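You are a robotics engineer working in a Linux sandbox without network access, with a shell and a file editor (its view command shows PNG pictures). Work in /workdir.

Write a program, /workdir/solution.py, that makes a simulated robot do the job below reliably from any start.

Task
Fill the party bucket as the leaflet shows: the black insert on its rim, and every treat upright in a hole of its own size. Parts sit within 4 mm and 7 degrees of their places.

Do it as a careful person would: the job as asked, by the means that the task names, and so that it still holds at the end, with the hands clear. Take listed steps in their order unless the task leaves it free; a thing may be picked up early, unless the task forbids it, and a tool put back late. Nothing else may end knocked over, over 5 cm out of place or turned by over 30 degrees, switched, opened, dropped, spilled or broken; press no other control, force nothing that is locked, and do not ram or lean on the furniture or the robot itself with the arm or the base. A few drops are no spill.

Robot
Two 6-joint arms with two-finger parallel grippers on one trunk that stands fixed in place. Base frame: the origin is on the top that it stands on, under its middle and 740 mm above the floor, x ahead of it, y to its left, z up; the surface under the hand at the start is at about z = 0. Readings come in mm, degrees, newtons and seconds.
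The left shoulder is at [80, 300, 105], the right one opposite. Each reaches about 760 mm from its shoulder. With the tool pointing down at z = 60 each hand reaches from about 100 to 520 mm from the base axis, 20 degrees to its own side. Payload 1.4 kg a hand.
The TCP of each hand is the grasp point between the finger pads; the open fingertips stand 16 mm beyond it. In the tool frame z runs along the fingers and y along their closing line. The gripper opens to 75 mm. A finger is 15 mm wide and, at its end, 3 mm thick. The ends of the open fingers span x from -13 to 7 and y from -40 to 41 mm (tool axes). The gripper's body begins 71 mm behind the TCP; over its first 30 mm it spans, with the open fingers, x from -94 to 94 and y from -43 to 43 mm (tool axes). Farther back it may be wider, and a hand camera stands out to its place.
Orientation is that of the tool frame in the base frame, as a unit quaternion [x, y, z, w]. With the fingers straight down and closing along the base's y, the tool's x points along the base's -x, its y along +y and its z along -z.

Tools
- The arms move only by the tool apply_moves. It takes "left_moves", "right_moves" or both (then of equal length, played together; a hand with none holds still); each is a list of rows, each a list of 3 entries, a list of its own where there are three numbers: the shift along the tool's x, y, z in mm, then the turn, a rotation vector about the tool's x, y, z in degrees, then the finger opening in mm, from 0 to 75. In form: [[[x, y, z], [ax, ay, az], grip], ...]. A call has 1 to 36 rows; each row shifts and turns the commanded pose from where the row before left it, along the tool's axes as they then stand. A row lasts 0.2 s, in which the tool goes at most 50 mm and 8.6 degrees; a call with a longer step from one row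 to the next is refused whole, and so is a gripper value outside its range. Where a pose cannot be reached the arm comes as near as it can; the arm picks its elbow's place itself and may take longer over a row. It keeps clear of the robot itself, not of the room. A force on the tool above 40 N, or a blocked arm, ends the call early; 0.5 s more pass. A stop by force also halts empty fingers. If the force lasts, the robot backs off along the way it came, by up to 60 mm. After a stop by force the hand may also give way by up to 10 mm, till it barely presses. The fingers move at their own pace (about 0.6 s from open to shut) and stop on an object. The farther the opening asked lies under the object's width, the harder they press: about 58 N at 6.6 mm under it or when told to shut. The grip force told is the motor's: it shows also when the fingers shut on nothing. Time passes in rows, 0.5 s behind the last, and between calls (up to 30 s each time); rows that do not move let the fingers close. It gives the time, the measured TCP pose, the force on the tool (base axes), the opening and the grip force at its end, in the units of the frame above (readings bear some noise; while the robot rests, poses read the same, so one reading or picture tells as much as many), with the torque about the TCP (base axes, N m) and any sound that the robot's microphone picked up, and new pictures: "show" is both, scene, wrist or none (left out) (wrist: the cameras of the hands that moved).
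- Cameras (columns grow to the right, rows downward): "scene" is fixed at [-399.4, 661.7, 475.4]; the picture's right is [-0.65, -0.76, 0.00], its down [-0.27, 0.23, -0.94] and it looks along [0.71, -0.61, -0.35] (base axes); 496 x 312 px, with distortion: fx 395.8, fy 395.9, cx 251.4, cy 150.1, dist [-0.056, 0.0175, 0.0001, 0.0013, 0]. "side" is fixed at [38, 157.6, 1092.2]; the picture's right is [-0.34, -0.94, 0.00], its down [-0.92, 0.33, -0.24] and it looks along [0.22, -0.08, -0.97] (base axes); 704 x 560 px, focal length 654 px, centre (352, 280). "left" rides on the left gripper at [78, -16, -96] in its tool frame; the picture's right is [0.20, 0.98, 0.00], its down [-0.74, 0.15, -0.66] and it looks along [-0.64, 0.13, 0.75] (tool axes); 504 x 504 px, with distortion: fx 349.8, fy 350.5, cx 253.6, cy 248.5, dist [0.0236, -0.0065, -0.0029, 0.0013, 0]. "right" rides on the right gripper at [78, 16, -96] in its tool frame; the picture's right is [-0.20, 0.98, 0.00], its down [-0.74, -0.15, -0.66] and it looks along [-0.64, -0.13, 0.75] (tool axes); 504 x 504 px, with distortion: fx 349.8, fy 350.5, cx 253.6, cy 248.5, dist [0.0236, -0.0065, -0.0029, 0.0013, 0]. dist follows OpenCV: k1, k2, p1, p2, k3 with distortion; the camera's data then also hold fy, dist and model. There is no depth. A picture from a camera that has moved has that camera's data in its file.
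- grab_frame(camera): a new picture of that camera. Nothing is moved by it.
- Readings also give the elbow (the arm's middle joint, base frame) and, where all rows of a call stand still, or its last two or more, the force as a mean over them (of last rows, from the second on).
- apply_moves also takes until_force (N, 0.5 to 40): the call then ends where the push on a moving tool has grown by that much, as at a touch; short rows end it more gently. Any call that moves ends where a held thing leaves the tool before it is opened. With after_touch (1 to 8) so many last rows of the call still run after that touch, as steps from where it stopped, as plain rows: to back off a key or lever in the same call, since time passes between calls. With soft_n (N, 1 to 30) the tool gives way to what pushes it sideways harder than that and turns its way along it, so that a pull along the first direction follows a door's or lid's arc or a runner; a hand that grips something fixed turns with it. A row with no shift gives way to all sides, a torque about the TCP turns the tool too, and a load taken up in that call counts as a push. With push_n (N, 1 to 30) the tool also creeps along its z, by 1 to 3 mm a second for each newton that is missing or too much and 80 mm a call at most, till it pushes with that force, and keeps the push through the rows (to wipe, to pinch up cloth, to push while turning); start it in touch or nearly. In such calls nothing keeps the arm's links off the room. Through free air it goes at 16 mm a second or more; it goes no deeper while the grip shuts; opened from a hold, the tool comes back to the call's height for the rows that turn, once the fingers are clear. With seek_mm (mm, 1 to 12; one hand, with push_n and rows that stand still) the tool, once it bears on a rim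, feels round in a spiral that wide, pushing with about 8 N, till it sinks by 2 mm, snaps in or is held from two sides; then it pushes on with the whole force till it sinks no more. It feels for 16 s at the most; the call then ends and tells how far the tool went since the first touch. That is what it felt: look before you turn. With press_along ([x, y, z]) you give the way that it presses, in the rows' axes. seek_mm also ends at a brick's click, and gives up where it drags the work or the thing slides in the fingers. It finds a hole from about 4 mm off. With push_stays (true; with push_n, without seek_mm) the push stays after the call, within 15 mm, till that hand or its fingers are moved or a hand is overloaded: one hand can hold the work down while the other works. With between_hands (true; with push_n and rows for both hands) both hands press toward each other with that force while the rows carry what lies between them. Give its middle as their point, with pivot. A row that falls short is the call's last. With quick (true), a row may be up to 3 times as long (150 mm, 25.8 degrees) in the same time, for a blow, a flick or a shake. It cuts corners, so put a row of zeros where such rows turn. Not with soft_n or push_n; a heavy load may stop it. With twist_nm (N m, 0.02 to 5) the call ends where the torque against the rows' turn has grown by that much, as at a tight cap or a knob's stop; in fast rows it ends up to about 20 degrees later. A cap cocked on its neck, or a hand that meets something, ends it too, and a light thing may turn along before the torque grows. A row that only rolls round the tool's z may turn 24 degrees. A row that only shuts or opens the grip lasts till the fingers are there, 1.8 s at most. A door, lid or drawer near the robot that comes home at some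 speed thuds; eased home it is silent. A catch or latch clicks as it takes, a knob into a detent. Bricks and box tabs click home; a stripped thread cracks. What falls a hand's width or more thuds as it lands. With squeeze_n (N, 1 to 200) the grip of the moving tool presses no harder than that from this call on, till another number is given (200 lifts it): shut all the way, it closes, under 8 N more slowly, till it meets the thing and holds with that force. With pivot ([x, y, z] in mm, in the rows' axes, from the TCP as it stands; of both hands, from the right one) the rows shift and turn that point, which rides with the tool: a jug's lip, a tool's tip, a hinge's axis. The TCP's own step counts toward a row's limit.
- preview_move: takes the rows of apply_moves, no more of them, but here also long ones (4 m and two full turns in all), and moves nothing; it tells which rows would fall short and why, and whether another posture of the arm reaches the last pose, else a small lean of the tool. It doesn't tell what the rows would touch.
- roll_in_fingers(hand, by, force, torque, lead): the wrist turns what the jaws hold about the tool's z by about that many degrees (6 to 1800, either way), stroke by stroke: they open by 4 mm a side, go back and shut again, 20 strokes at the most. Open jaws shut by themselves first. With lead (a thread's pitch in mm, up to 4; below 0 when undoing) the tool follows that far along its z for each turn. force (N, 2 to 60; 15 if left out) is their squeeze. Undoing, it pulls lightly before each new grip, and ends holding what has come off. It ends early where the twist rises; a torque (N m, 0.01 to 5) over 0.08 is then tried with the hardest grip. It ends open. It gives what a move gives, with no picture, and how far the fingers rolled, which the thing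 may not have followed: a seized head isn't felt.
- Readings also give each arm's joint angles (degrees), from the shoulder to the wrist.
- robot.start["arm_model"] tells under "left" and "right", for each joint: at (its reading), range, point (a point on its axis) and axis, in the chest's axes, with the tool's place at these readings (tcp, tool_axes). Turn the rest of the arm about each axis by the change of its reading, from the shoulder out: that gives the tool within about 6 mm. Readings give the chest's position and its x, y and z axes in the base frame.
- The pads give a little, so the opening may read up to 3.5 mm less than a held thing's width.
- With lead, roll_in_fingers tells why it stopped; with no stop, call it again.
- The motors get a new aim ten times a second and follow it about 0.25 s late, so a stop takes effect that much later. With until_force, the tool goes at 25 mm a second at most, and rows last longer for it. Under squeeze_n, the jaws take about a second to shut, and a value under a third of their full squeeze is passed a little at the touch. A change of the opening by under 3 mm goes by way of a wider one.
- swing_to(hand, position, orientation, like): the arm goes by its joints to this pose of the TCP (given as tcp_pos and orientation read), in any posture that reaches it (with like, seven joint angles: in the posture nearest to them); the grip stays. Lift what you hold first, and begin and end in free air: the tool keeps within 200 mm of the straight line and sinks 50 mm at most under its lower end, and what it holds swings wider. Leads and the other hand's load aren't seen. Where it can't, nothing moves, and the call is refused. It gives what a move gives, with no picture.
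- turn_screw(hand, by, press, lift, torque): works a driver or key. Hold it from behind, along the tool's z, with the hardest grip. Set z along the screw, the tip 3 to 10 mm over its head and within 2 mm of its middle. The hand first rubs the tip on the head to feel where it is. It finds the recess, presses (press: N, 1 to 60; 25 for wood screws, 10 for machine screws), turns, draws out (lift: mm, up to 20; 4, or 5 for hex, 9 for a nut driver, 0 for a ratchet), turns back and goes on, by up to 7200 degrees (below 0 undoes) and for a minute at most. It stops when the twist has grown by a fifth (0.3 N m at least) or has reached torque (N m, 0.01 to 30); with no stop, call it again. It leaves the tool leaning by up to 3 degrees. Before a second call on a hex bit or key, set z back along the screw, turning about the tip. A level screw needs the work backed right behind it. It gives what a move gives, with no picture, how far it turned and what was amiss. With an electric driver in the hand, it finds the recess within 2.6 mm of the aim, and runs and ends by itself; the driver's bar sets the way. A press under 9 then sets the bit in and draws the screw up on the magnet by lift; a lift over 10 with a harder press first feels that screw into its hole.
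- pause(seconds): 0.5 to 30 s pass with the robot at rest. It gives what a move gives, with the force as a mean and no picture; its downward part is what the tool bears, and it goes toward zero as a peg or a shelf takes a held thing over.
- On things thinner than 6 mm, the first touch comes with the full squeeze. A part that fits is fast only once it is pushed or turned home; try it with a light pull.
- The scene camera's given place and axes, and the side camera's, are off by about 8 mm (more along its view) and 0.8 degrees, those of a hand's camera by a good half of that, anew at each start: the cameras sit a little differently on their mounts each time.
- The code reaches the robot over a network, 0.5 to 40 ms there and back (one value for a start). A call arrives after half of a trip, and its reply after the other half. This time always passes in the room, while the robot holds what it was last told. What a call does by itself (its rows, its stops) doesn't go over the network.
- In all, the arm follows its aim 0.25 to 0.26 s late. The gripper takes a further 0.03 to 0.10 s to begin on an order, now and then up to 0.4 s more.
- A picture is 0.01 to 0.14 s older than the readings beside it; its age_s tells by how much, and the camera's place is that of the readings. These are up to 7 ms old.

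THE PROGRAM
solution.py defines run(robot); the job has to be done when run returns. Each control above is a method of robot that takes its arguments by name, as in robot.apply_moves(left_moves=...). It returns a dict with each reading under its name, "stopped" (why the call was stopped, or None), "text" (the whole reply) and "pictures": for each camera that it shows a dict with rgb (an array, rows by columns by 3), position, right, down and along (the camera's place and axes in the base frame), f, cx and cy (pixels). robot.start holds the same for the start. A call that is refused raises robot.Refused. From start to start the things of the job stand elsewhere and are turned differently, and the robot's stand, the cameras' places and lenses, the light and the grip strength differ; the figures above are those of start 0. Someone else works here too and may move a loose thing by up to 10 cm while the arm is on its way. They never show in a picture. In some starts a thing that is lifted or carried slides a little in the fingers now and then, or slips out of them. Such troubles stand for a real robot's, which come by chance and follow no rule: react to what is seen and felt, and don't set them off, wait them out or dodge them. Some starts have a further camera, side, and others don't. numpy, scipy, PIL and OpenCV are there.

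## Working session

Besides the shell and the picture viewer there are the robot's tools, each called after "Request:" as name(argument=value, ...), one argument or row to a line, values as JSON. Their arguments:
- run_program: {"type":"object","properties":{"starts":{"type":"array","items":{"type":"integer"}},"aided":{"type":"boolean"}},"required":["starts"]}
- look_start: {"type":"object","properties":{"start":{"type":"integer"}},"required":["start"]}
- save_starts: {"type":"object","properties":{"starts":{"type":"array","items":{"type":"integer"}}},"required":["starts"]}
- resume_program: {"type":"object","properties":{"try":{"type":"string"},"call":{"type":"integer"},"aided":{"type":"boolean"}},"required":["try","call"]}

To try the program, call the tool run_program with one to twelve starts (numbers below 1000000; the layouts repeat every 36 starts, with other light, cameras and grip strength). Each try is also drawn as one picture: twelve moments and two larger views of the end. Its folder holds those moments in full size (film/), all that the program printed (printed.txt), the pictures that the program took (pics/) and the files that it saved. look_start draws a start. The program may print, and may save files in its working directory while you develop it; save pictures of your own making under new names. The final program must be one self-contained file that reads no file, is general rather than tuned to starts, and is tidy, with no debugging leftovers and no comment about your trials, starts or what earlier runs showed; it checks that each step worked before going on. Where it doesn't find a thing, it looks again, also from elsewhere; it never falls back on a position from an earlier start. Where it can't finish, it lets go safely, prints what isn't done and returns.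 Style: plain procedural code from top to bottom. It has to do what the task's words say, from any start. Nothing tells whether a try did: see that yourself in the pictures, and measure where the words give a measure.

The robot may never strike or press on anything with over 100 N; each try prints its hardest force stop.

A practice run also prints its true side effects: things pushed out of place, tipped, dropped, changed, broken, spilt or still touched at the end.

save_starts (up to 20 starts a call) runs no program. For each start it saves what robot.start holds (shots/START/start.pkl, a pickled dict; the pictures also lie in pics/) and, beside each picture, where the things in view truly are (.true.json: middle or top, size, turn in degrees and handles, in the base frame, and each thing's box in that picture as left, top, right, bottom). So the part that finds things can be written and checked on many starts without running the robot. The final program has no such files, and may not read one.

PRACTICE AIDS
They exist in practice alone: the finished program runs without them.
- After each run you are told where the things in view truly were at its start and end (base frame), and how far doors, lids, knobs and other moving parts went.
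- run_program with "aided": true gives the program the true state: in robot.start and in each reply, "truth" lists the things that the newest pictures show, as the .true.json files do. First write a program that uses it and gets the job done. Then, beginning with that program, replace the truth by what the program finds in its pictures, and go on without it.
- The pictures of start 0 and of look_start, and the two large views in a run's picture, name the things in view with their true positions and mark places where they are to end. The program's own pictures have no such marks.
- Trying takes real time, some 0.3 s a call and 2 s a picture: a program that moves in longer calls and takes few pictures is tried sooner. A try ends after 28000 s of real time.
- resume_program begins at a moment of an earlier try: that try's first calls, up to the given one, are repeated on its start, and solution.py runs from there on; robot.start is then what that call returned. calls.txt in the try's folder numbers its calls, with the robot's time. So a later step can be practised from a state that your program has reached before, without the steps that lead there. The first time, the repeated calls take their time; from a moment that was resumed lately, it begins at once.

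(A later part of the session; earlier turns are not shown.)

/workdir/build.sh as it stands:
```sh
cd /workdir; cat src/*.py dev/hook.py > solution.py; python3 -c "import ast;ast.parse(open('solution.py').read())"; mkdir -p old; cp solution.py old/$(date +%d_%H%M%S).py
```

```bash
cd /workdir && cat src/e_motion.py src/f_look.py
```

```text
# ---------------------------------------------------------------- keeping clear

CLUTTER_HEIGHT = 78  # between its steps a hand keeps above this, and so above things that aren't part of the job
TRAVEL_MARGIN = 12
CARRY_HEIGHT = CLUTTER_HEIGHT + 14
REST = {side: frame(base + (230, 0, 370)) @ leaning(60) for side, base in BASES.items()}


def other_side(side):
    return "right" if side == "left" else "left"


def held_by(job, side):
    return next((thing for thing in job.things if thing.parent == side), None)


def arm_solids(side, tool):
    joints = [pose[:3, 3] for pose in arm_frames(side, arm_joints(side, tool))[1:5]]
    middles = [np.linspace(start, end, 4) for start, end in zip(joints[:2], joints[1:3])]
    middles += [joints[3:], moved(tool, np.array([[-44, 0, -85], [-15, 0, -25], [60, 0, -100]]))]
    return [(frame(middle), (0, 0, 65, -65, 65, 65)) for middle in np.vstack(middles)]


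def obstacles(job, side, without=(), other_tool=None):
    """(pose, solid) for all that a hand has to keep clear of: things, the robot, and walls where none are ruled out."""
    found, other = poses(job), other_side(side)
    things = [thing for thing in filter(was_seen, job.things)
              if thing.parent != side and thing not in without and not (thing.lost and thing.kind in TREATS)]
    solids = [(found[id(thing)], solid) for thing in things for solid in SOLIDS[thing.kind]]
    solids += [(np.eye(4), (0, 0, 55, 0, 1000, 0))] + [(frame(base), (0, 0, 60, 0, 170, 0)) for base in BASES.values()]
    solids += [(frame((0, y, 0)), (2000, 0, 200, -1000, 2000, 0)) for y in (job.width["left"] + 200, -job.width["right"] - 200)]
    return solids + arm_solids(other, found[other] if other_tool is None else other_tool)


def floor_at(height):
    return np.eye(4), (0, 0, 3000, -1000, height, 0)


def clutter(job):
    tallest = BUCKET_HEIGHT + (80 if job.insert.parent is job.bucket else 5)
    return floor_at(CLUTTER_HEIGHT if known(job.bucket) else tallest)


def hand_points(job, side):
    """Points over a hand and what it holds, in the tool frame."""
    points, thing = gripper_pieces(side, job.gap[side]), held_by(job, side)
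    if thing is not None:
        for _, _, radius, low, high, _ in SOLIDS[thing.kind]:
            rings = [circle(radius, z, count=6 + int(radius / 3)) for z in np.linspace(low, high, 2 + int((high - low) / 20))]
            points.append(moved(inv(hold_of(job, thing)), np.vstack(rings)))
    return np.vstack(points)


def hold_of(job, thing):
    """The pose of the tool in the frame of the thing that it holds."""
    found = poses(job)
    return inv(found[id(thing)]) @ found[thing.parent]


def clearance(tools, points, obstacle):
    """For each tool pose, the least distance from its points to the obstacle."""
    pose, (half_x, half_y, radius, low, high, rounding) = obstacle
    local = moved((inv(pose) @ tools).astype(np.float32), points.astype(np.float32))
    x, y = np.maximum(np.abs(local[..., 0]) - float(half_x), 0), np.maximum(np.abs(local[..., 1]) - float(half_y), 0)
    out = np.sqrt(x * x + y * y) - float(radius - rounding)
    up = np.abs(local[..., 2] - float(low + high) / 2) - float((high - low) / 2 - rounding)
    outside = np.sqrt(np.maximum(out, 0) ** 2 + np.maximum(up, 0) ** 2)
    return (outside + np.minimum(np.maximum(out, up), 0)).min(-1, initial=1e3) - rounding


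def least_clearance(tools, points, solids):
    return np.min([clearance(tools, points, solid) for solid in solids], axis=0)


def arm_room(job, side, tools):
    """How far the joints stay from their limits, the elbow from the walls and the forearm from the bucket."""
    joints = joints_for(job, side, tools)
    room = np.minimum(joints - JOINT_RANGE[0], JOINT_RANGE[1] - joints).min(-1)
    forearm = arm_frames(side, joints)[2]
    room = np.minimum(room, job.width[side] - 60 - forearm[..., 1, 3] * np.sign(BASES[side][1]))
    if known(job.bucket):
        top = BUCKET_HEIGHT + (80 if job.insert.parent is job.bucket else 0)
        axis = np.linspace((60, 0, 60), JOINTS[3][0], 4)
        room = np.minimum(room, clearance(forearm, axis, (pose_of(job, job.bucket), (0, 0, 75, 0, top, 0))) - 40)
    return room


def random_stops(job, start, end, spread, count=500):
    """Joint angles near the line from start to end, mostly above it. The wrist makes up for the shoulder and the elbow."""
    shares = np.clip(job.random.uniform(-0.4, 1.4, (count, 1)), 0, 1)
    steps = job.random.normal((0, -3, -8, -3, 0, 0), (8, 10, 14, 9, 6, 6), (count, 6)) * job.random.uniform(0.2, spread, (count, 1))
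    steps[:, 3] -= steps[:, 1] + steps[:, 2]
    return np.clip(start + shares * (end - start) + steps, JOINT_RANGE[0] + 7, JOINT_RANGE[1] - 7)


def plan_way(job, side, goal):
    """Poses that lead freely to the goal: the shortest way through random stops."""
    ends = np.array([tool_pose(job, side), goal])
    points, solids = hand_points(job, side), obstacles(job, side) + [clutter(job)]
    at_ends = np.array([clearance(ends, points, solid) for solid in solids])
    least_room = min(3, arm_room(job, side, ends).min() - 1)
    farthest = max(*ends[:, 0, 3], pose_of(job, job.bucket)[0, 3] + 90 if known(job.bucket) else 0) + 25

    def free(tools):
        fine = (arm_room(job, side, tools) > least_room) & (tools[:, 0, 3] < farthest)
        from_ends = norm(tools[:, None, :3, 3] - ends[:, :3, 3], axis=-1)
        for k in np.argsort(at_ends.min(1)):
            if fine.any():
                margin = np.minimum((at_ends[k] + 0.15 * from_ends[fine] - 1).min(1), TRAVEL_MARGIN)
                fine[fine] = clearance(tools[fine], points, solids[k]) > margin
        return fine

    @functools.cache
    def free_line(first, second):
        return free(sweep(side, nodes[first], nodes[second], 14, 7)).all()

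    nodes = arm_joints(side, ends)
    if free_line(0, 1):
        return [goal]
    for spread in (1.0, 1.0, 1.5, 2.0):
        stops = random_stops(job, *nodes[:2], spread)
        nodes = np.vstack([nodes, stops[free(arm_frames(side, stops)[-1])][:60]])
        tools = arm_frames(side, nodes)[-1]
        distance, angle = apart(tools[:, None], tools[None])
        length = distance + 2 * angle
        queue, reached = [(0.0, 0.0, [0])], set()
        while queue:
            _, cost, way = heapq.heappop(queue)
            if way[-1] in reached or len(way) > 1 and not free_line(*way[-2:]):
                continue
            if way[-1] == 1:
                return list(tools[way[1:]])
            reached.add(way[-1])
            for k in set(range(len(nodes))) - reached:
                further = cost + length[way[-1], k] + 60
                heapq.heappush(queue, (further + 1.3 * length[k, 1] + 60 * (k != 1), further, way + [k]))
    raise Trouble(f"no free way for the {side} hand")


# ---------------------------------------------------------------- moving

STILL = ((0, 0, 0), (0, 0, 0))


def play(job, side, rows, **options):
    """Play rows of a shift and a turn at the hand's present grip, in as many calls as they need."""
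    rows = [[np.asarray(shift, float).tolist(), np.asarray(turn, float).tolist(), float(job.grip[side])] for shift, turn in rows]
    for first in range(0, len(rows), 36):
        try:
            reply = take_readings(job, job.robot.apply_moves(**{side + "_moves": rows[first:first + 36]}, **options))
        except job.robot.Refused as refusal:
            raise Trouble(f"a move of the {side} hand was refused: {refusal}") from refusal
        thing = held_by(job, side)
        if thing is not None and job.gap[side] < 2:
            forget(job, thing)
            raise Trouble(f"the {thing.kind} has left the fingers")
        if reply["stopped"]:
            raise Trouble(f"the {side} hand was stopped: {reply['stopped']}")
    return reply


def set_grip(job, side, opening, **options):
    if opening != job.grip[side]:
        job.grip[side] = opening
        play(job, side, [STILL] * 3, **options)


def go(job, side, goal, step=30):
    """Move directly to the goal. The step from the measured pose is commanded, so a steady sag does no harm."""
    way = sweep(side, arm_joints(side, job.tool[side]), joints_for(job, side, goal), step, 6)
    steps = inv(way[:-1]) @ way[1:]
    play(job, side, list(zip(steps[:, :3, 3], turn_of(steps))))
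    if apart(tool_pose(job, side), goal)[0] > 25:
        raise Trouble(f"the {side} hand fell short of its goal")


def settle(job, side, goal, point, tolerance):
    """Go to the goal and correct what friction leaves over, till a point of the tool is there within the tolerance."""
    for _ in range(6):
        go(job, side, goal, 8)
        miss = (tool_pose(job, side) - goal)[:3] @ np.r_[point, 1]
        if norm(miss * (1, 1, 0.4)) < tolerance:
            return


def lower(job, side, goal):
    """Go down to the goal. Friction may eat a whole step, so the hand gives up only where a further step gains nothing."""
    left = np.inf
    for _ in range(4):
        go(job, side, goal, 4)
        before, left = left, (tool_pose(job, side) - goal)[2, 3]
        if left < 2.5 or left > before - 1.5:
            return


def travel(job, side, goal):
    for stop in plan_way(job, side, goal):
        go(job, side, stop)


def rise(job, side, height, step=15):
    """Lift a hand straight up, as far as the arm allows."""
    tools = raised(tool_pose(job, side), np.linspace(0, height, 21))
    room = arm_room(job, side, tools)
    go(job, side, tools[max(np.cumprod(room > min(2, room[0] - 1)).sum() - 1, 0)], step)


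def rest(job, side):
    if apart(tool_pose(job, side), REST[side])[0] > 40:
        travel(job, side, REST[side])


def take_shot(job, side):
    return develop(job, side, play(job, side, [STILL], show="wrist")["pictures"][side])


def go_to_view(job, side, point, distance, variety=0.0):
    """Take a hand to where its camera best sees the point from about this distance, past its own fingers."""
    joints = job.random.uniform((-80, -38, 60, 35, -45, -100), (80, 40, 150, 82, 45, 100), (40000, 6))
    tools = arm_frames(side, joints)[-1]
    eyes = (tools @ job.mount[side])[:, :3, 3]
    far = norm(point - eyes, axis=1)
    sight = (point - eyes) / far[:, None]
    aside = norm(sight - tools[:, :3, :3] @ np.array([-0.37, 0.1 if side == "left" else -0.1, 0.92]), axis=1)
    cost = (60 * aside ** 2 + np.abs(np.degrees(np.arccos(-sight[:, 2])) - 42) / 15 + 3 * np.abs(far / distance - 1)
            + norm(joints - arm_joints(side, job.tool[side]), axis=1) / 200 + variety * job.random.uniform(0, 1, len(far)))
    if held_by(job, other_side(side)) is not None:  # look across the other camera's line of sight
        cost += 5 * (sight @ (camera_pose(job, other_side(side))[:3, 2] * (1, 1, 0))) ** 2
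    best = np.flatnonzero((aside < 0.4) & (tools[:, 0, 3] > 120) & (tools[:, 0, 3] < 400) & (tools[:, 2, 3] > CARRY_HEIGHT))
    best = best[arm_room(job, side, tools[best]) > 6]
    best = best[np.argsort(cost[best])[:600]]
    best = best[least_clearance(tools[best], hand_points(job, side), obstacles(job, side) + [clutter(job)]) > 20]
    found = poses(job)
    for thing, height in itertools.product(filter(known, job.things), (0, 25)):
        _, _, radius, low, high, _ = SOLIDS[thing.kind][0]
        ends = moved(inv(found[id(thing)]), np.vstack([point + (0, 0, height), eyes[best]]))
        cost[best] += behind_cones(ends[1:], ends[0], [(0, 0, radius + 3, low, radius + 3, high)])[:, 0]
    if len(best):
        travel(job, side, tools[best[cost[best].argmin()]])
    return len(best) > 0


# ---------------------------------------------------------------- looking

# Spots on the table to look at, each with its hand, till everything is found.
SURVEY = [(side, x, y * np.sign(base[1])) for x, y in [(290, 130), (290, 370), (290, -100), (190, 150), (220, 450), (390, 250)]
          for side, base in BASES.items()]


def support(job, shots, thing, reaches):
    """Fit a thing to the pictures. Gives how many points of its outline they show, and how many they should."""
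    shown = count = 0
    for shot in shots:
        adopt(job, fit(job, shot, [thing], reaches))
        shown, count = shown + thing.seen.count * thing.seen.share, count + thing.seen.count
    return shown, count


def refit_held(job, shots, thing):
    """Find out whether a thing has slid in the fingers, and how."""
    side, nominal, saved = thing.parent, inv(hold_of(job, thing)), snapshot(job)
    shown, count = support(job, shots, thing, (3, 2))
    restore(job, saved)
    if shown > 0.8 * count or count < 50:
        return
    results = [(1.15 * shown + 8, saved)]
    for angle in (0, -8, 8, -16, 16, -25, 25, -35, 35):
        assume(job, thing, side, frame(GRIP_POINT, (0, angle, 0)) @ frame(-GRIP_POINT) @ nominal, SLID, GRIP_HEIGHT[thing.kind])
        results.append((support(job, shots, thing, FAR + (2, 2))[0] - abs(angle) / 5, snapshot(job)))
        restore(job, saved)
    restore(job, max(results, key=lambda result: result[0])[1])


def glance(job, *sides):
    """Take a picture with each of these hands and improve the estimate by it."""
    shots = [take_shot(job, side) for side in sides]
    for shot in shots:
        observe(job, shot)
    return shots


def look(job, thing, *sides):
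    """Make sure by the cameras of these hands that a thing is where it should be. Gives the pictures."""
    shots, root, in_view = [], root_of(thing), 0
    in_place, before = root.parent is not None, pose_of(job, root)
    for side in sides:
        shots += glance(job, side)
        in_place |= agrees(riders(job, root))
        in_view = max(in_view, sum(rider.seen.count for rider in riders(job, root)))
    helper = other_side(sides[0])
    if not in_place and in_view < 150 and len(sides) == 1 and held_by(job, helper) is None:
        if go_to_view(job, helper, pose_of(job, thing)[:3, 3], 320):
            shots += glance(job, helper)
            in_place = agrees(riders(job, root))
            rest(job, helper)
    if not in_place:
        if root.kind in TREATS or not any(locate(job, shot, root, before[:3, 3], 3) for shot in shots):
            forget(job, root)
            raise Trouble(f"the {root.kind} isn't where it was")
        if apart(before, pose_of(job, root))[0] > 12:
            raise Trouble(f"the {root.kind} has been moved")
    return shots


def is_missing(job, shots, treat):
    """Whether the pictures show the place of a treat, and no treat there."""
    saved = snapshot(job)
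    shown, count = support(job, shots, treat, (5, 3, 2))
    restore(job, saved)
    return count > 25 and shown < 0.35 * count


def look_round(job, thing):
    """Yield pictures, with the spots that they show: first of where a thing was last seen, then of the whole table."""
    spots = SURVEY
    if was_seen(thing):
        x, y, _ = pose_of(job, thing)[:3, 3]
        spots = sorted([(side, x, y) for side in BASES] + spots, key=lambda spot: np.hypot(spot[1] - x, spot[2] - y) + abs(BASES[spot[0]][1] - y) / 5)
    for count, (side, x, y) in enumerate(spots * 2):
        if held_by(job, side) is None:
            if held_by(job, other_side(side)) is None:
                rest(job, other_side(side))
            if go_to_view(job, side, np.array([x, y, 50.0]), 350, min(count / 6, 2)):
                yield glance(job, side)[0], (x, y)


def search(job):
    """Find the bucket, the insert and the block."""
    wanted = [thing for thing in (job.block, job.bucket, job.insert) if thing.lost]
    for shot, spot in look_round(job, wanted[0]):
        for thing in wanted:
            if thing.lost and not locate(job, shot, thing, spot, 5) and thing is job.insert and was_seen(thing) and known(job.bucket):
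                locate_on_rim(job, shot)
        if all(map(known, wanted)):
            return
    raise Trouble("the " + " and the ".join(thing.kind for thing in wanted if thing.lost) + " can't be found")


def search_treat(job, treat):
    """Find a dropped treat. What one picture suggests has to be borne out by a closer one."""
    last = pose_of(job, treat)
    for shot, spot in look_round(job, treat):
        locate_treat(job, shot, treat, spot)
        if known(treat) and go_to_view(job, shot.side, pose_of(job, treat)[:3] @ (0, 0, 50, 1), 220, 1.0):
            glance(job, shot.side)
            if treat.seen.count > 25 and treat.seen.share > 0.55:
                return
        assume(job, treat, None, last, np.zeros(6))
        forget(job, treat)
    job.given_up.append(treat)
    raise Trouble(f"a {treat.kind} can't be found")


def inspect(job):
    """Look at the filled bucket from both sides. A treat that isn't seen in its hole counts as lost."""
    for side in BASES:
        rest(job, other_side(side))
        if go_to_view(job, side, pose_of(job, job.insert)[:3] @ (0, 0, 50, 1), 280):
            shots = look(job, job.insert, side)
            for treat in riders(job, job.insert)[1:]:
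                if is_missing(job, shots[:1], treat):
                    forget(job, treat)
    job.inspected = True
```

```bash
cd /workdir && cat src/g_plan.py src/h_task.py dev/hook.py
```

```text
# ---------------------------------------------------------------- choosing hands, holds and holes

LEANS, AZIMUTHS = np.arange(15, 51, 5.0), np.arange(0, 360, 7.5)
WIDE_LEANS = np.array([-75, -68, -62, -56, 25, 40, 50, 56, 62, 68, 75.0])  # for a treat that lies about
SPARE_OPENING = 7  # the fingers open by this much more than a thing's width
HOVER, DROP = 38, 8  # a thing is approached from this far above its place, and let go this far above it


def holds_for(kind, loose=False):
    """Poses of the tool in the frame of a thing, one for each lean. A loose treat is held nearer the fingertips."""
    point = GRIP_POINT + (0, 0, loose * (15 - GRIP_WIDTH[kind] / 2))
    return frame((0, 0, GRIP_HEIGHT[kind])) @ leaning(WIDE_LEANS if loose else LEANS) @ frame(-point)


def stances(job, side, kind, place, holds, fixed, movable=()):
    """The tool poses round a place, by hold and azimuth, and their costs: among the fixed solids, then by each movable one."""
    tools = place @ spin(AZIMUTHS) @ holds[:, None]
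    room = np.minimum(arm_room(job, side, tools), arm_room(job, side, raised(tools, max(HOVER - DROP + 5, CARRY_HEIGHT - place[2, 3]))))
    fine, points = room > 2, np.vstack(gripper_pieces(side, GRIP_WIDTH[kind] + SPARE_OPENING))
    near = [solid for solid in fixed if clearance(place[None], np.zeros((1, 3)), solid)[0] < 300]
    gaps = np.zeros((1 + len(movable),) + fine.shape)
    gaps[:, fine] = [least_clearance(tools[fine], points, near)] + [clearance(tools[fine], points, solid) for solid in movable]
    lean = np.degrees(np.arccos(-tools[..., 2, 2]))
    joints = arm_joints(side, tools)
    cost = (np.interp(gaps, (-1, 2, 9), (4.4, 1.4, 0)) + np.interp(room, (2, 5, 14), (2, 0.45, 0)) + np.abs(lean - 25) / 60
            + np.maximum(80 - joints[..., 2], 0) / 60 + np.abs(joints[..., 4:]).sum(-1) / 500
            + job.setbacks * job.random.uniform(0, 0.5, fine.shape))
    return tools, np.where(gaps > -1, cost, np.inf)


def fixed_for(job, side, without):
    return obstacles(job, side, without, REST[other_side(side)]) + [floor_at(0)]


def plan_grip(job, thing):
    """The hand and the tool pose for gripping a thing, such that the hand can also hold it at its place in the bucket."""
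    options, holds, place = [], holds_for(thing.kind), pose_of(job, thing)
    target = raised(pose_of(job, job.bucket), INSERT_SEAT + DROP) if thing is job.insert else place
    for side in BASES:
        fixed = fixed_for(job, side, [thing])
        tools, picks = stances(job, side, thing.kind, place, holds, fixed)
        costs = picks[0] + stances(job, side, thing.kind, target, holds, fixed)[1][0].min(1, keepdims=True)
        options.append((costs.min(), side, tools.reshape(-1, 4, 4)[costs.argmin()]))
    cost, side, tool = min(options, key=lambda option: option[0])
    if cost == np.inf:
        raise Trouble(f"no hand reaches both the {thing.kind} and its place")
    return side, thing, tool


def plan_insert_put(job, side):
    """The azimuth for setting down the insert, with its holes about square to the robot."""
    place = raised(pose_of(job, job.bucket), INSERT_SEAT + DROP)
    costs = stances(job, side, "insert", place, hold_of(job, job.insert)[None], fixed_for(job, side, []))[1][0, 0]
    if costs.min() == np.inf:
        raise Trouble("the hand doesn't reach the bucket")
    return AZIMUTHS[costs.argmin()]


def plan_treats(job, treat):
    """The first step of the cheapest series of transfers that brings the treats of this one's kind into the insert.

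    Gives (side, treat, tool pose) to take a treat, or (holder, hole, azimuth) to put down the one in hand.
    A state is the set of filled places: 0 to 3 in the insert, 4 to 7 in the block.
    """
    kind = treat.kind
    places = [(holder, number) for holder in (job.insert, job.block) for number in range(4)]
    feet = [pose_of(job, holder) @ holes_of(holder, kind)[number] for holder, number in places]
    filled = {places.index((each.parent, each.hole)): each for each in job.treats if each.kind == kind and each.hole is not None}
    fixed = {side: fixed_for(job, side, [treat, *filled.values()]) for side in BASES}
    columns = [(foot, SOLIDS[kind][0]) for foot in feet]

    def costs_at(side, place, holds):
        return stances(job, side, kind, place, holds, fixed[side], columns)

    def put_costs(side, k, holds):
        return costs_at(side, raised(feet[k], DROP), holds)[1] + job.failed[side, kind, places[k][0].kind, places[k][1]]

    def among(costs, standing):
        return costs[[0] + [k + 1 for k in standing]].max(0)

    start, order, queue, reached = frozenset(filled), itertools.count(), [], set()
    if treat.hole is not None:
        queue.append((0.0, next(order), start, None))
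    elif treat.parent is None:
        holds = holds_for(kind, loose=True)
        for side, k in itertools.product(BASES, set(range(8)) - start):
            tools, costs = costs_at(side, pose_of(job, treat), holds)
            costs = among(costs, start) + among(put_costs(side, k, holds), start).min(1, keepdims=True)
            queue.append((costs.min(), next(order), start | {k}, (side, treat, tools.reshape(-1, 4, 4)[costs.argmin()])))
    else:
        for k in set(range(8)) - start:
            costs = among(put_costs(treat.parent, k, hold_of(job, treat)[None]), start)[0]
            queue.append((costs.min() + 3 * (k > 3), next(order), start | {k}, (*places[k], AZIMUTHS[costs.argmin()])))
    heapq.heapify(queue)
    picks = {(side, k): costs_at(side, feet[k], holds_for(kind)) for side in BASES for k in range(8)}
    puts = {(side, k): put_costs(side, k, holds_for(kind)) for side in BASES for k in range(8)}
    while queue and queue[0][0] < np.inf:
        cost, _, state, first = heapq.heappop(queue)
        if max(state) < 4:
            return first
        if state in reached:
            continue
        reached.add(state)
        for side, source, target in itertools.product(BASES, state, set(range(8)) - state):
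            tools, costs = picks[side, source]
            standing = state - {source}
            costs = among(costs, standing) + among(puts[side, target], standing).min(1, keepdims=True)
            step = first or (side, filled[source], tools.reshape(-1, 4, 4)[costs.argmin()])
            heapq.heappush(queue, (cost + 2 + 20 * (source < 4) + costs.min(), next(order), standing | {target}, step))
    raise Trouble(f"no way to bring each {kind} into the insert")


# ---------------------------------------------------------------- taking and putting

def stand_off(job, side, hover):
    """A free pose behind and above the hover pose, from which the camera sees the same spot."""
    back = (hover[:3, :3] @ job.mount[side][:3, 3]) * (1, 1, 0)
    shifts = [far * back / norm(back) + (0, 0, up) for up, far in itertools.product((45, 60, 30, 80), (65, 40, 15, -10))]
    tools = arm_frames(side, np.clip(arm_joints(side, frame(shifts) @ hover), JOINT_RANGE[0] + 8, JOINT_RANGE[1] - 8))[-1]
    gaps = least_clearance(tools, hand_points(job, side), obstacles(job, side) + [clutter(job)])
    worth = np.where(arm_room(job, side, tools) > 2, np.minimum(gaps, 15) - 0.2 * np.arange(len(tools)), -np.inf)
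    return tools[worth.argmax()] if worth.max() > 5 else hover


def grip_place(job, thing):
    return pose_of(job, thing)[:3] @ (0, 0, GRIP_HEIGHT[thing.kind], 1)


def grip(job, side, thing, tool):
    """Grip a thing with the tool at about this pose."""
    offset, width = frame(-grip_place(job, thing)) @ tool, GRIP_WIDTH[thing.kind]

    def goal(height):
        return raised(frame(grip_place(job, thing)) @ offset, height)

    rest(job, other_side(side))
    set_grip(job, side, width + SPARE_OPENING)
    travel(job, side, stand_off(job, side, goal(HOVER)))
    look(job, thing, side)
    travel(job, side, goal(HOVER))
    if is_missing(job, look(job, thing, side), thing):
        forget(job, thing)
        raise Trouble(f"a {thing.kind} isn't where it was")
    settle(job, side, goal(22), GRIP_POINT, 1.2)
    go(job, side, goal(10), 6)
    settle(job, side, goal(0), GRIP_POINT, 1.2)
    set_grip(job, side, 0, squeeze_n=200 if thing is job.insert else 30)
    loosen(job, root_of(thing), NUDGED)
    if abs(job.gap[side] - width + 1.5) > 3.5:
        set_grip(job, side, max(job.gap[side], width) + SPARE_OPENING)
        raise Trouble(f"the fingers missed the {thing.kind}")
    job.taken_at = tool_pose(job, side)


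def take(job, side, thing, tool):
    grip(job, side, thing, tool)
    take_over(job, side, thing)
    rise(job, side, 26, 6)
    rise(job, side, CARRY_HEIGHT - pose_of(job, thing)[2, 3])


def let_go(job, side, thing):
    set_grip(job, side, GRIP_WIDTH[thing.kind] + SPARE_OPENING)
    rise(job, side, HOVER, 8)


def push_home(job, side, thing, tool):
    """Grip a thing that has stuck above its seat, and push it down."""
    grip(job, side, thing, tool)
    lower(job, side, raised(tool_pose(job, side), -job.state[thing.state][2] - 2))
    job.state[thing.state] = 0
    loosen(job, thing, LET_GO)
    let_go(job, side, thing)
    look(job, thing, side)
    if not is_home(job, thing):
        raise Trouble(f"the {thing.kind} still stands too high")


def put_back(job, side):
    """Return what a hand holds to where it was taken."""
    thing = held_by(job, side)
    rest(job, other_side(side))
    travel(job, side, raised(job.taken_at, HOVER))
    lower(job, side, job.taken_at)
    forget(job, thing)
    let_go(job, side, thing)


def take_over(job, side, thing):
    """Count a thing as held: in the middle between the fingers, with its y axis along their closing line."""
    pose = inv(tool_pose(job, side)) @ pose_of(job, thing)
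    pivot = frame((0, 0, GRIP_HEIGHT[thing.kind]))
    pose = pose @ pivot
    pose[1, 3] = 0
    if thing is not job.insert:
        pose = pose @ spin(np.degrees(np.arctan2(-pose[1, 0], pose[1, 1])))
    assume(job, thing, side, pose @ inv(pivot), IN_FINGERS if thing is not job.insert else (1.5, 1.5, 1.5, 2, 2, 2), GRIP_HEIGHT[thing.kind])


def put_treat(job, side, holder, number, azimuth):
    treat = held_by(job, side)
    hole = holes_of(holder, treat.kind)[number]
    depth = (PLATE_TOP if holder is job.insert else BLOCK_SIZE[2]) - hole[2, 3]

    def goal(height):
        return pose_of(job, holder) @ raised(hole, height) @ spin(azimuth) @ hold_of(job, treat)

    def foot():
        return inv(hold_of(job, treat))[:3, 3]

    def miss():
        return (inv(pose_of(job, holder) @ hole) @ pose_of(job, treat))[:3, 3]

    watcher = other_side(side)
    rest(job, watcher)
    travel(job, side, stand_off(job, side, goal(HOVER)))
    look(job, holder, side)
    travel(job, side, goal(HOVER))
    eyes = [watcher, side] if go_to_view(job, watcher, pose_of(job, treat)[:3, 3], 260) else [side]
    refit_held(job, look(job, holder, *eyes), treat)
    settle(job, side, goal(depth + 6), foot(), 1.5)
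    refit_held(job, look(job, holder, *eyes), treat)
    settle(job, side, goal(depth + 3), foot(), 0.7)
    print('above', miss())
    lower(job, side, goal(depth - 10))
    print('in', miss())
    loosen(job, root_of(holder), NUDGED)
    if miss()[2] < depth - 4:
        lower(job, side, goal(DROP))
        refit_held(job, glance(job, *eyes), treat)
        print('down', miss())
    if miss()[2] > depth - 4:  # from deeper down, a jammed treat would take the insert along
        job.failed[side, treat.kind, holder.kind, number] += 1
        loosen(job, treat, IN_FINGERS, GRIP_HEIGHT[treat.kind])
        raise Trouble(f"the {treat.kind} didn't enter its hole")
    seat(job, treat, holder, number, LET_GO)
    job.inspected = False
    let_go(job, side, treat)
    if is_missing(job, look(job, holder, *eyes), treat):
        forget(job, treat)
        raise Trouble(f"the {treat.kind} hasn't stayed in its hole")
    if holder is job.insert:
        job.setbacks = 0


def put_insert(job, side):
    """Set the insert on the rim. It hides the bucket from its own hand, so the other hand watches."""
    insert, bucket, watcher = job.insert, job.bucket, other_side(side)
    azimuth = plan_insert_put(job, side)

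    def goal(height):
        return raised(pose_of(job, bucket), INSERT_SEAT + height) @ spin(azimuth) @ hold_of(job, insert)

    def seating():
        return inv(raised(pose_of(job, bucket), INSERT_SEAT)) @ pose_of(job, insert)

    refit_held(job, look(job, insert, side), insert)
    rest(job, watcher)
    travel(job, side, goal(PLUG_HEIGHT + 20))
    if not go_to_view(job, watcher, pose_of(job, bucket)[:3, 3] + (0, 0, 110), 320):
        raise Trouble("no view of the bucket")
    for height, tolerance in ((PLUG_HEIGHT + 9, 1.5), (PLUG_HEIGHT + 4, 0.8)):
        look(job, bucket, watcher)
        if not agrees([insert]):
            raise Trouble("the insert isn't seen over the bucket")
        settle(job, side, goal(height), inv(hold_of(job, insert))[:3, 3], tolerance)
        print('above', seating()[:3, 3], turn_of(seating()))
    lower(job, side, goal(PLUG_HEIGHT - 8))
    print('in', seating()[:3, 3], turn_of(seating()))
    if seating()[2, 3] > PLUG_HEIGHT - 4:
        raise Trouble("the insert didn't enter the bucket")
    lower(job, side, goal(1))
    loosen(job, bucket, NUDGED)
    look(job, bucket, watcher)
    print('down', seating()[:3, 3], turn_of(seating()))
    if seating()[2, 3] > 8 or norm(seating()[:2, 3]) > 5:
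        raise Trouble("the insert isn't in the bucket's mouth")
    assume(job, insert, bucket, frame((0, 0, INSERT_SEAT), turn_of(seating()) * (0, 0, 1)), ON_RIM)
    let_go(job, side, insert)
    look(job, bucket, watcher, side)
    print('seated', job.state[insert.state])


# ---------------------------------------------------------------- the job

MOST_STEPS, MOST_SETBACKS = 120, 12  # in all, and troubles since a treat last went into the insert


def is_home(job, thing):
    """Whether the insert sits on the rim, or a treat on the floor of a hole in the insert."""
    errors = job.state[thing.state]
    if thing is job.insert:
        return thing.parent is job.bucket and errors[2] < 3 and norm(errors[3:5]) < 3
    return thing.parent is job.insert and errors[2] < 3.5


def holding_side(job):
    return next((side for side in BASES if held_by(job, side) is not None), None)


def next_step(job):
    """Do the next thing that is to be done, if there is one."""
    side = holding_side(job)
    todo = [treat for treat in job.treats if not is_home(job, treat) and not any(treat is each for each in job.given_up)]
    todo.sort(key=lambda treat: treat.parent is job.block)
    if not all(map(known, (job.bucket, job.insert, job.block))):
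        search(job)
    elif side and job.insert.parent == side:
        put_insert(job, side)
    elif side:
        put_treat(job, side, *plan_treats(job, held_by(job, side)))
    elif job.insert.parent is None:
        take(job, *plan_grip(job, job.insert))
    elif not is_home(job, job.insert):
        push_home(job, *plan_grip(job, job.insert))
    elif todo and todo[0].lost:
        search_treat(job, todo[0])
    elif todo and todo[0].parent is job.insert:
        push_home(job, *plan_grip(job, todo[0]))
    elif todo:
        take(job, *plan_treats(job, todo[0]))
    elif not job.inspected:
        inspect(job)
    else:
        return False
    return True


def get_ready(job, side):
    """Find a camera's place on its hand by the fingers, and lift the hand above everything on the table."""
    shot = develop(job, side, job.robot.start["pictures"][side])
    adopt(job, fit(job, shot, [SimpleNamespace(kind="fingers")], FAR + (2, 2)))
    above = tool_pose(job, side) @ spin(-18, (0, 1, 0))
    above[2, 3] = 195
    go(job, side, above)


def step_back(job, side):
    if tool_pose(job, side)[2, 3] < 300:
        rise(job, side, 40)


def attempt(step, job, *arguments):
    """Run a step. Gives its result, or None after a trouble."""
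    try:
        return step(job, *arguments)
    except Trouble as trouble:
        print(f"Trouble: {trouble}.")
        return None


def run(robot):
    job = new_job(robot)
    for side in BASES:
        attempt(get_ready, job, side)
    for _ in range(MOST_STEPS):
        outcome = attempt(next_step, job)
        if outcome is False or job.setbacks > MOST_SETBACKS:
            break
        if outcome is None:
            job.setbacks += 1
            doubt_arms(job)
            for side in BASES:
                attempt(step_back, job, side)
    if holding_side(job):
        attempt(put_back, job, holding_side(job))
    for side in BASES:
        attempt(rest, job, side)
    undone = Counter(thing.kind for thing in [job.insert] + job.treats if not is_home(job, thing))
    if undone:
        print("Not in place: " + ", ".join(f"{count} x {kind}" for kind, count in undone.items()) + ".")
    else:
        print("The insert is on the rim and every treat stands in its hole.")




# ---- development logging
import pickle as _pk, time as _tm, traceback as _tb, copy as _cp
np.set_printoptions(precision=2,suppress=True,linewidth=190)
_LOG=[]; _JOB=[]; _print=print
def print(*a):
    with open('dbg.txt','a') as f: _print(*a,file=f)
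_DROPS=0; _DR={'carry':0,'thing':None,'rng':None}
def _drop(s,kw):
    job=_JOB[0]; side=holding_side(job)
    if _DR['rng'] is None: _DR['rng']=np.random.default_rng(int(s.start['pictures']['left']['rgb'].sum())); _DR['which']=set(_DR['rng'].choice(np.arange(2,15),_DROPS,replace=False))
    if side is None: _DR['thing']=None; return
    if _DR['thing'] is None: _DR['thing']=1; _DR['carry']+=1; _DR['left']=int(_DR['rng'].integers(4,30)) if _DR['carry'] in _DR['which'] else None
    rows=kw.get(side+'_moves')
    if rows and _DR['left'] is not None:
        if _DR['left']<len(rows) and len(rows)<=28:
            k=_DR['left']; g=job.gap[side]+8; rows[k:k]=[[[0,0,0],[0,0,0],g]]*3; rows+=[[[0,0,0],[0,0,0],0.]]*5; _DR['left']=None; print(f'DROP {s.n+1}',held_by(job,side).kind)
        else: _DR['left']=max(0,_DR['left']-len(rows))
class _Spy:
    def __init__(s,r): s.r=r; s.start=r.start; s.Refused=r.Refused; s.n=0; s.last=r.start; s.keep('start',{},r.start)
    def keep(s,name,kw,r):
        q=dict(r); q['pictures']={k:{**p,'rgb':cv2.imencode('.png',p['rgb'])[1]} for k,p in r.get('pictures',{}).items()}
        _LOG.append(dict(name=name,kw=kw,r=q,n=s.n,by=[f.name for f in _tb.extract_stack()[-9:-2]]))
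        if _JOB and q['pictures']:
            j=_JOB[0]; ids={id(t):k for k,t in enumerate(j.things)}
            _LOG[-1]['job']=dict(state=j.state.copy(),cov=j.covariance.copy(),looked=dict(j.looked),things=[{**vars(t),'parent':ids.get(id(t.parent),t.parent)} for t in j.things])
    def __getattr__(s,name):
        def f(**kw):
            if _DROPS: _drop(s,kw)
            r=getattr(s.r,name)(**kw); s.n+=1; s.last=r; s.keep(name,kw,r)
            if r.get('stopped') or 'out of reach' in r['text']: print(f'  [{s.n}] STOP',r.get('stopped'),[l[-75:] for l in r['text'].splitlines() if 'out of reach' in l])
            return r
        return f
_new_job,_run,_fit=new_job,run,fit
def new_job(robot):
    _JOB.append(_new_job(robot)); return _JOB[0]
def fit(job,shot,things,*a,**k):
    r=_fit(job,shot,things,*a,**k)
    if _tb.extract_stack()[-2].name not in('locate','support') or (not a and agrees(things)): print(f'  [{job.robot.n}] {shot.side[0]} fit',' '.join(f"{t.kind[:3]}{t.seen.count}:{t.seen.share:.2f}"+(f'/{t.seen.holes:.2f}' if t.seen.holes else '') for t in things if t.seen.count and (t.kind not in TREATS or t.parent in('left','right') or t.seen.share<.5)),f's={r.surprise:.1f}')
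    return r
def _traced(name):
    f=globals()[name]
    def g(job,*a):
        print(f'[{job.robot.n}] t={job.robot.last["t"]:.0f} {name}',*[x.kind+str(x.hole if x.hole is not None else '') if isinstance(x,SimpleNamespace) else (x[:3,3],'lean',round(np.degrees(np.arccos(-x[2,2]))),arm_joints(a[0],x).round()) if np.ndim(x)==2 else x for x in a])
        return f(job,*a)
    globals()[name]=g
for _n in ('search','take','put_treat','put_insert','search_treat','push_home','put_back','inspect'): _traced(_n)
_refit=refit_held
def refit_held(job,shots,thing):
    a=hold_of(job,thing); _refit(job,shots,thing); d=a@inv(hold_of(job,thing)); 
    if norm(d[:3,3])>.01: print('  REFIT',job.robot.n,thing.kind,d[:3,3],turn_of(d),thing.seen.count,round(thing.seen.share,2))
def run(robot):
    t=_tm.time(); c=_tm.process_time(); spy=_Spy(robot)
    try: _run(spy)
    except Exception: print(_tb.format_exc()); _print(_tb.format_exc()[-500:])
    finally:
        _pk.dump(_LOG,open('log.pkl','wb')); print('calls',spy.n,'t',spy.last['t'],'real',round(_tm.time()-t),'cpu',round(_tm.process_time()-c))
```

```bash
cd /workdir && sed -n 315,365p src/c_filter.py; sh build.sh; python -c "import solution" ; ls runs | tail -30; cat dev/tb.sh dev/sm.sh
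```

```text
    ridge = np.sqrt(np.maximum(((middle - strip(flank)) * (middle - strip(-flank))).sum(-1), 0))
    peak = (np.sqrt(ridge) / (1 + 0.5 * (steps / reach) ** 2)).argmax(1)
    weights = ridge ** 4 * np.exp(-0.5 * ((steps - steps[peak, None]) / 1.5) ** 2) + 1e-12
    height = ridge[np.arange(len(peak)), peak]
    return (weights * steps).sum(1) / weights.sum(1), (height > 0.06) * np.minimum(height / (0.02 * reach), 1)


def measure(shot, edges, pose, reach):
    """How far outside each edge point, in pixels, the picture shows its edge, and how strongly, from 0 to 1."""
    pixels, normals = pixels_and_normals(shot, edges, pose)
    width = 2 + reach // 2
    steps = np.arange(-2 * reach - width - 4, 2 * reach + width + 5) / 2
    line = pixels[:, None] + steps[:, None] * normals[:, None]
    beside = [line + k * normals[:, None, ::-1] * (1, -1) for k in (-1, 0, 1)]
    logs, rgb = (sum(sample(image, where) for where in beside) / 3 for image in (shot.logs, shot.rgb))
    means = sliding_window_view(logs, width, axis=1).mean(-1)
    change = means[:, :-width - 1] - means[:, width + 1:]
    fall = np.where(edges.colours.any(1)[:, None], (change * edges.colours[:, None]).sum(-1), 0.7 * norm(change, axis=-1))
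    steps, slope = steps[width:-width], (rgb[:, :-2] - rgb[:, 2:])[:, width - 1:1 - width]
    peak = (np.sqrt(np.maximum(fall, 0)) * (np.abs(steps) <= reach) / (1 + 0.5 * (steps / reach) ** 2)).argmax(1)
    weights = (slope ** 2).sum(-1) ** 2 * np.exp(-0.5 * ((steps - steps[peak, None]) / 1.2) ** 2) + 1e-9
    fall = fall[np.arange(len(peak)), peak]
    strength = (fall > np.where(edges.is_hole, 0.04, 0.07)) * np.minimum(fall / (0.03 * reach), 1)
    offsets, stick = (weights * steps).sum(1) / weights.sum(1), edges.is_stick
    if stick.any():
        radius = STICK_RADIUS * shot.lens["f"] / norm(moved(pose, edges.points[stick]), axis=1).mean()
        offsets[stick], strength[stick] = measure_stick(shot, pixels[stick], normals[stick], reach + 1, radius)
    return offsets, strength


def fit(job, shot, things, reaches=(14, 9, 5, 3, 2, 2), start=None, holes=True):
    """Fit things to a picture and note with each how well it was seen. Gives the new estimate without adopting it."""
    size = len(job.state)
    state, nudges = job.state if start is None else start, np.vstack([np.zeros(size), 0.01 * np.eye(size)])
    small = frame(0.01 * np.eye(6, 3), 0.01 * np.eye(6, 3, -3))
    floor = np.diag(np.array([0.1, 0.1, 0.1, 0.08, 0.08, 0.08, 0.25]) ** 2)
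    outlines = {}
    for reach in reaches:
        found = poses(job, state + nudges)
        to_camera = inv(found[shot.side] @ mount_pose(job, shot.side, state + nudges))
        seen_as = {key: to_camera[0] @ pose[0] for key, pose in found.items()}
        information, pull = np.zeros((size, size)), np.zeros(size)
        for thing in things:
            fingers = thing.kind == "fingers"
            stack = to_camera @ found[shot.side if fingers else id(thing)]
            if reach > 5 or id(thing) not in outlines:
                outlines[id(thing)] = finger_edges(job, shot) if fingers else visible_edges(job, shot, thing, seen_as)
            edges = only(outlines[id(thing)], holes | ~outlines[id(thing)].is_hole)
            thing.seen = UNSEEN
            if len(edges.points) < 8:
                continue
015_start0
016_start0
017_start0
018_start0
018_start10
018_start17
018_start5
019_start1
019_start10
019_start12
019_start15
019_start2
019_start21
019_start3
019_start33
019_start4
019_start6
019_start7
019_start9
020_start39
020_start47
020_start48
020_start49
020_start50
020_start52
020_start54
020_start55
020_start56
020_start59
020_start60
# tb.sh runprefix : troubles of each try
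for d in /workdir/runs/$1_*; do echo "== $(basename $d) $(grep -v " fit \|^\[\|^above\|^in \|^down\|^seated" $d/dbg.txt 2>/dev/null | sed 's/  */ /g' | cut -c1-90 | uniq -c | sed 's/^ *1 //; s/^ *//' | head -${2:-8} | tr '\n' '|')"; done
# sm.sh run : short story of a try
grep -v " fit " /workdir/runs/$1/dbg.txt | sed 's/(array(\[[^]]*\]), .lean., \([0-9]*\), array.*/L\1/; s/\.\([0-9]\)[0-9]/.\1/g; s/  */ /g' | cut -c1-150 | awk '{ if ($0 ~ /^(above|in |down|seated)/ || $0 ~ /put_/) printf " | %s", $0; else printf "\n%s", $0 }'; echo
```

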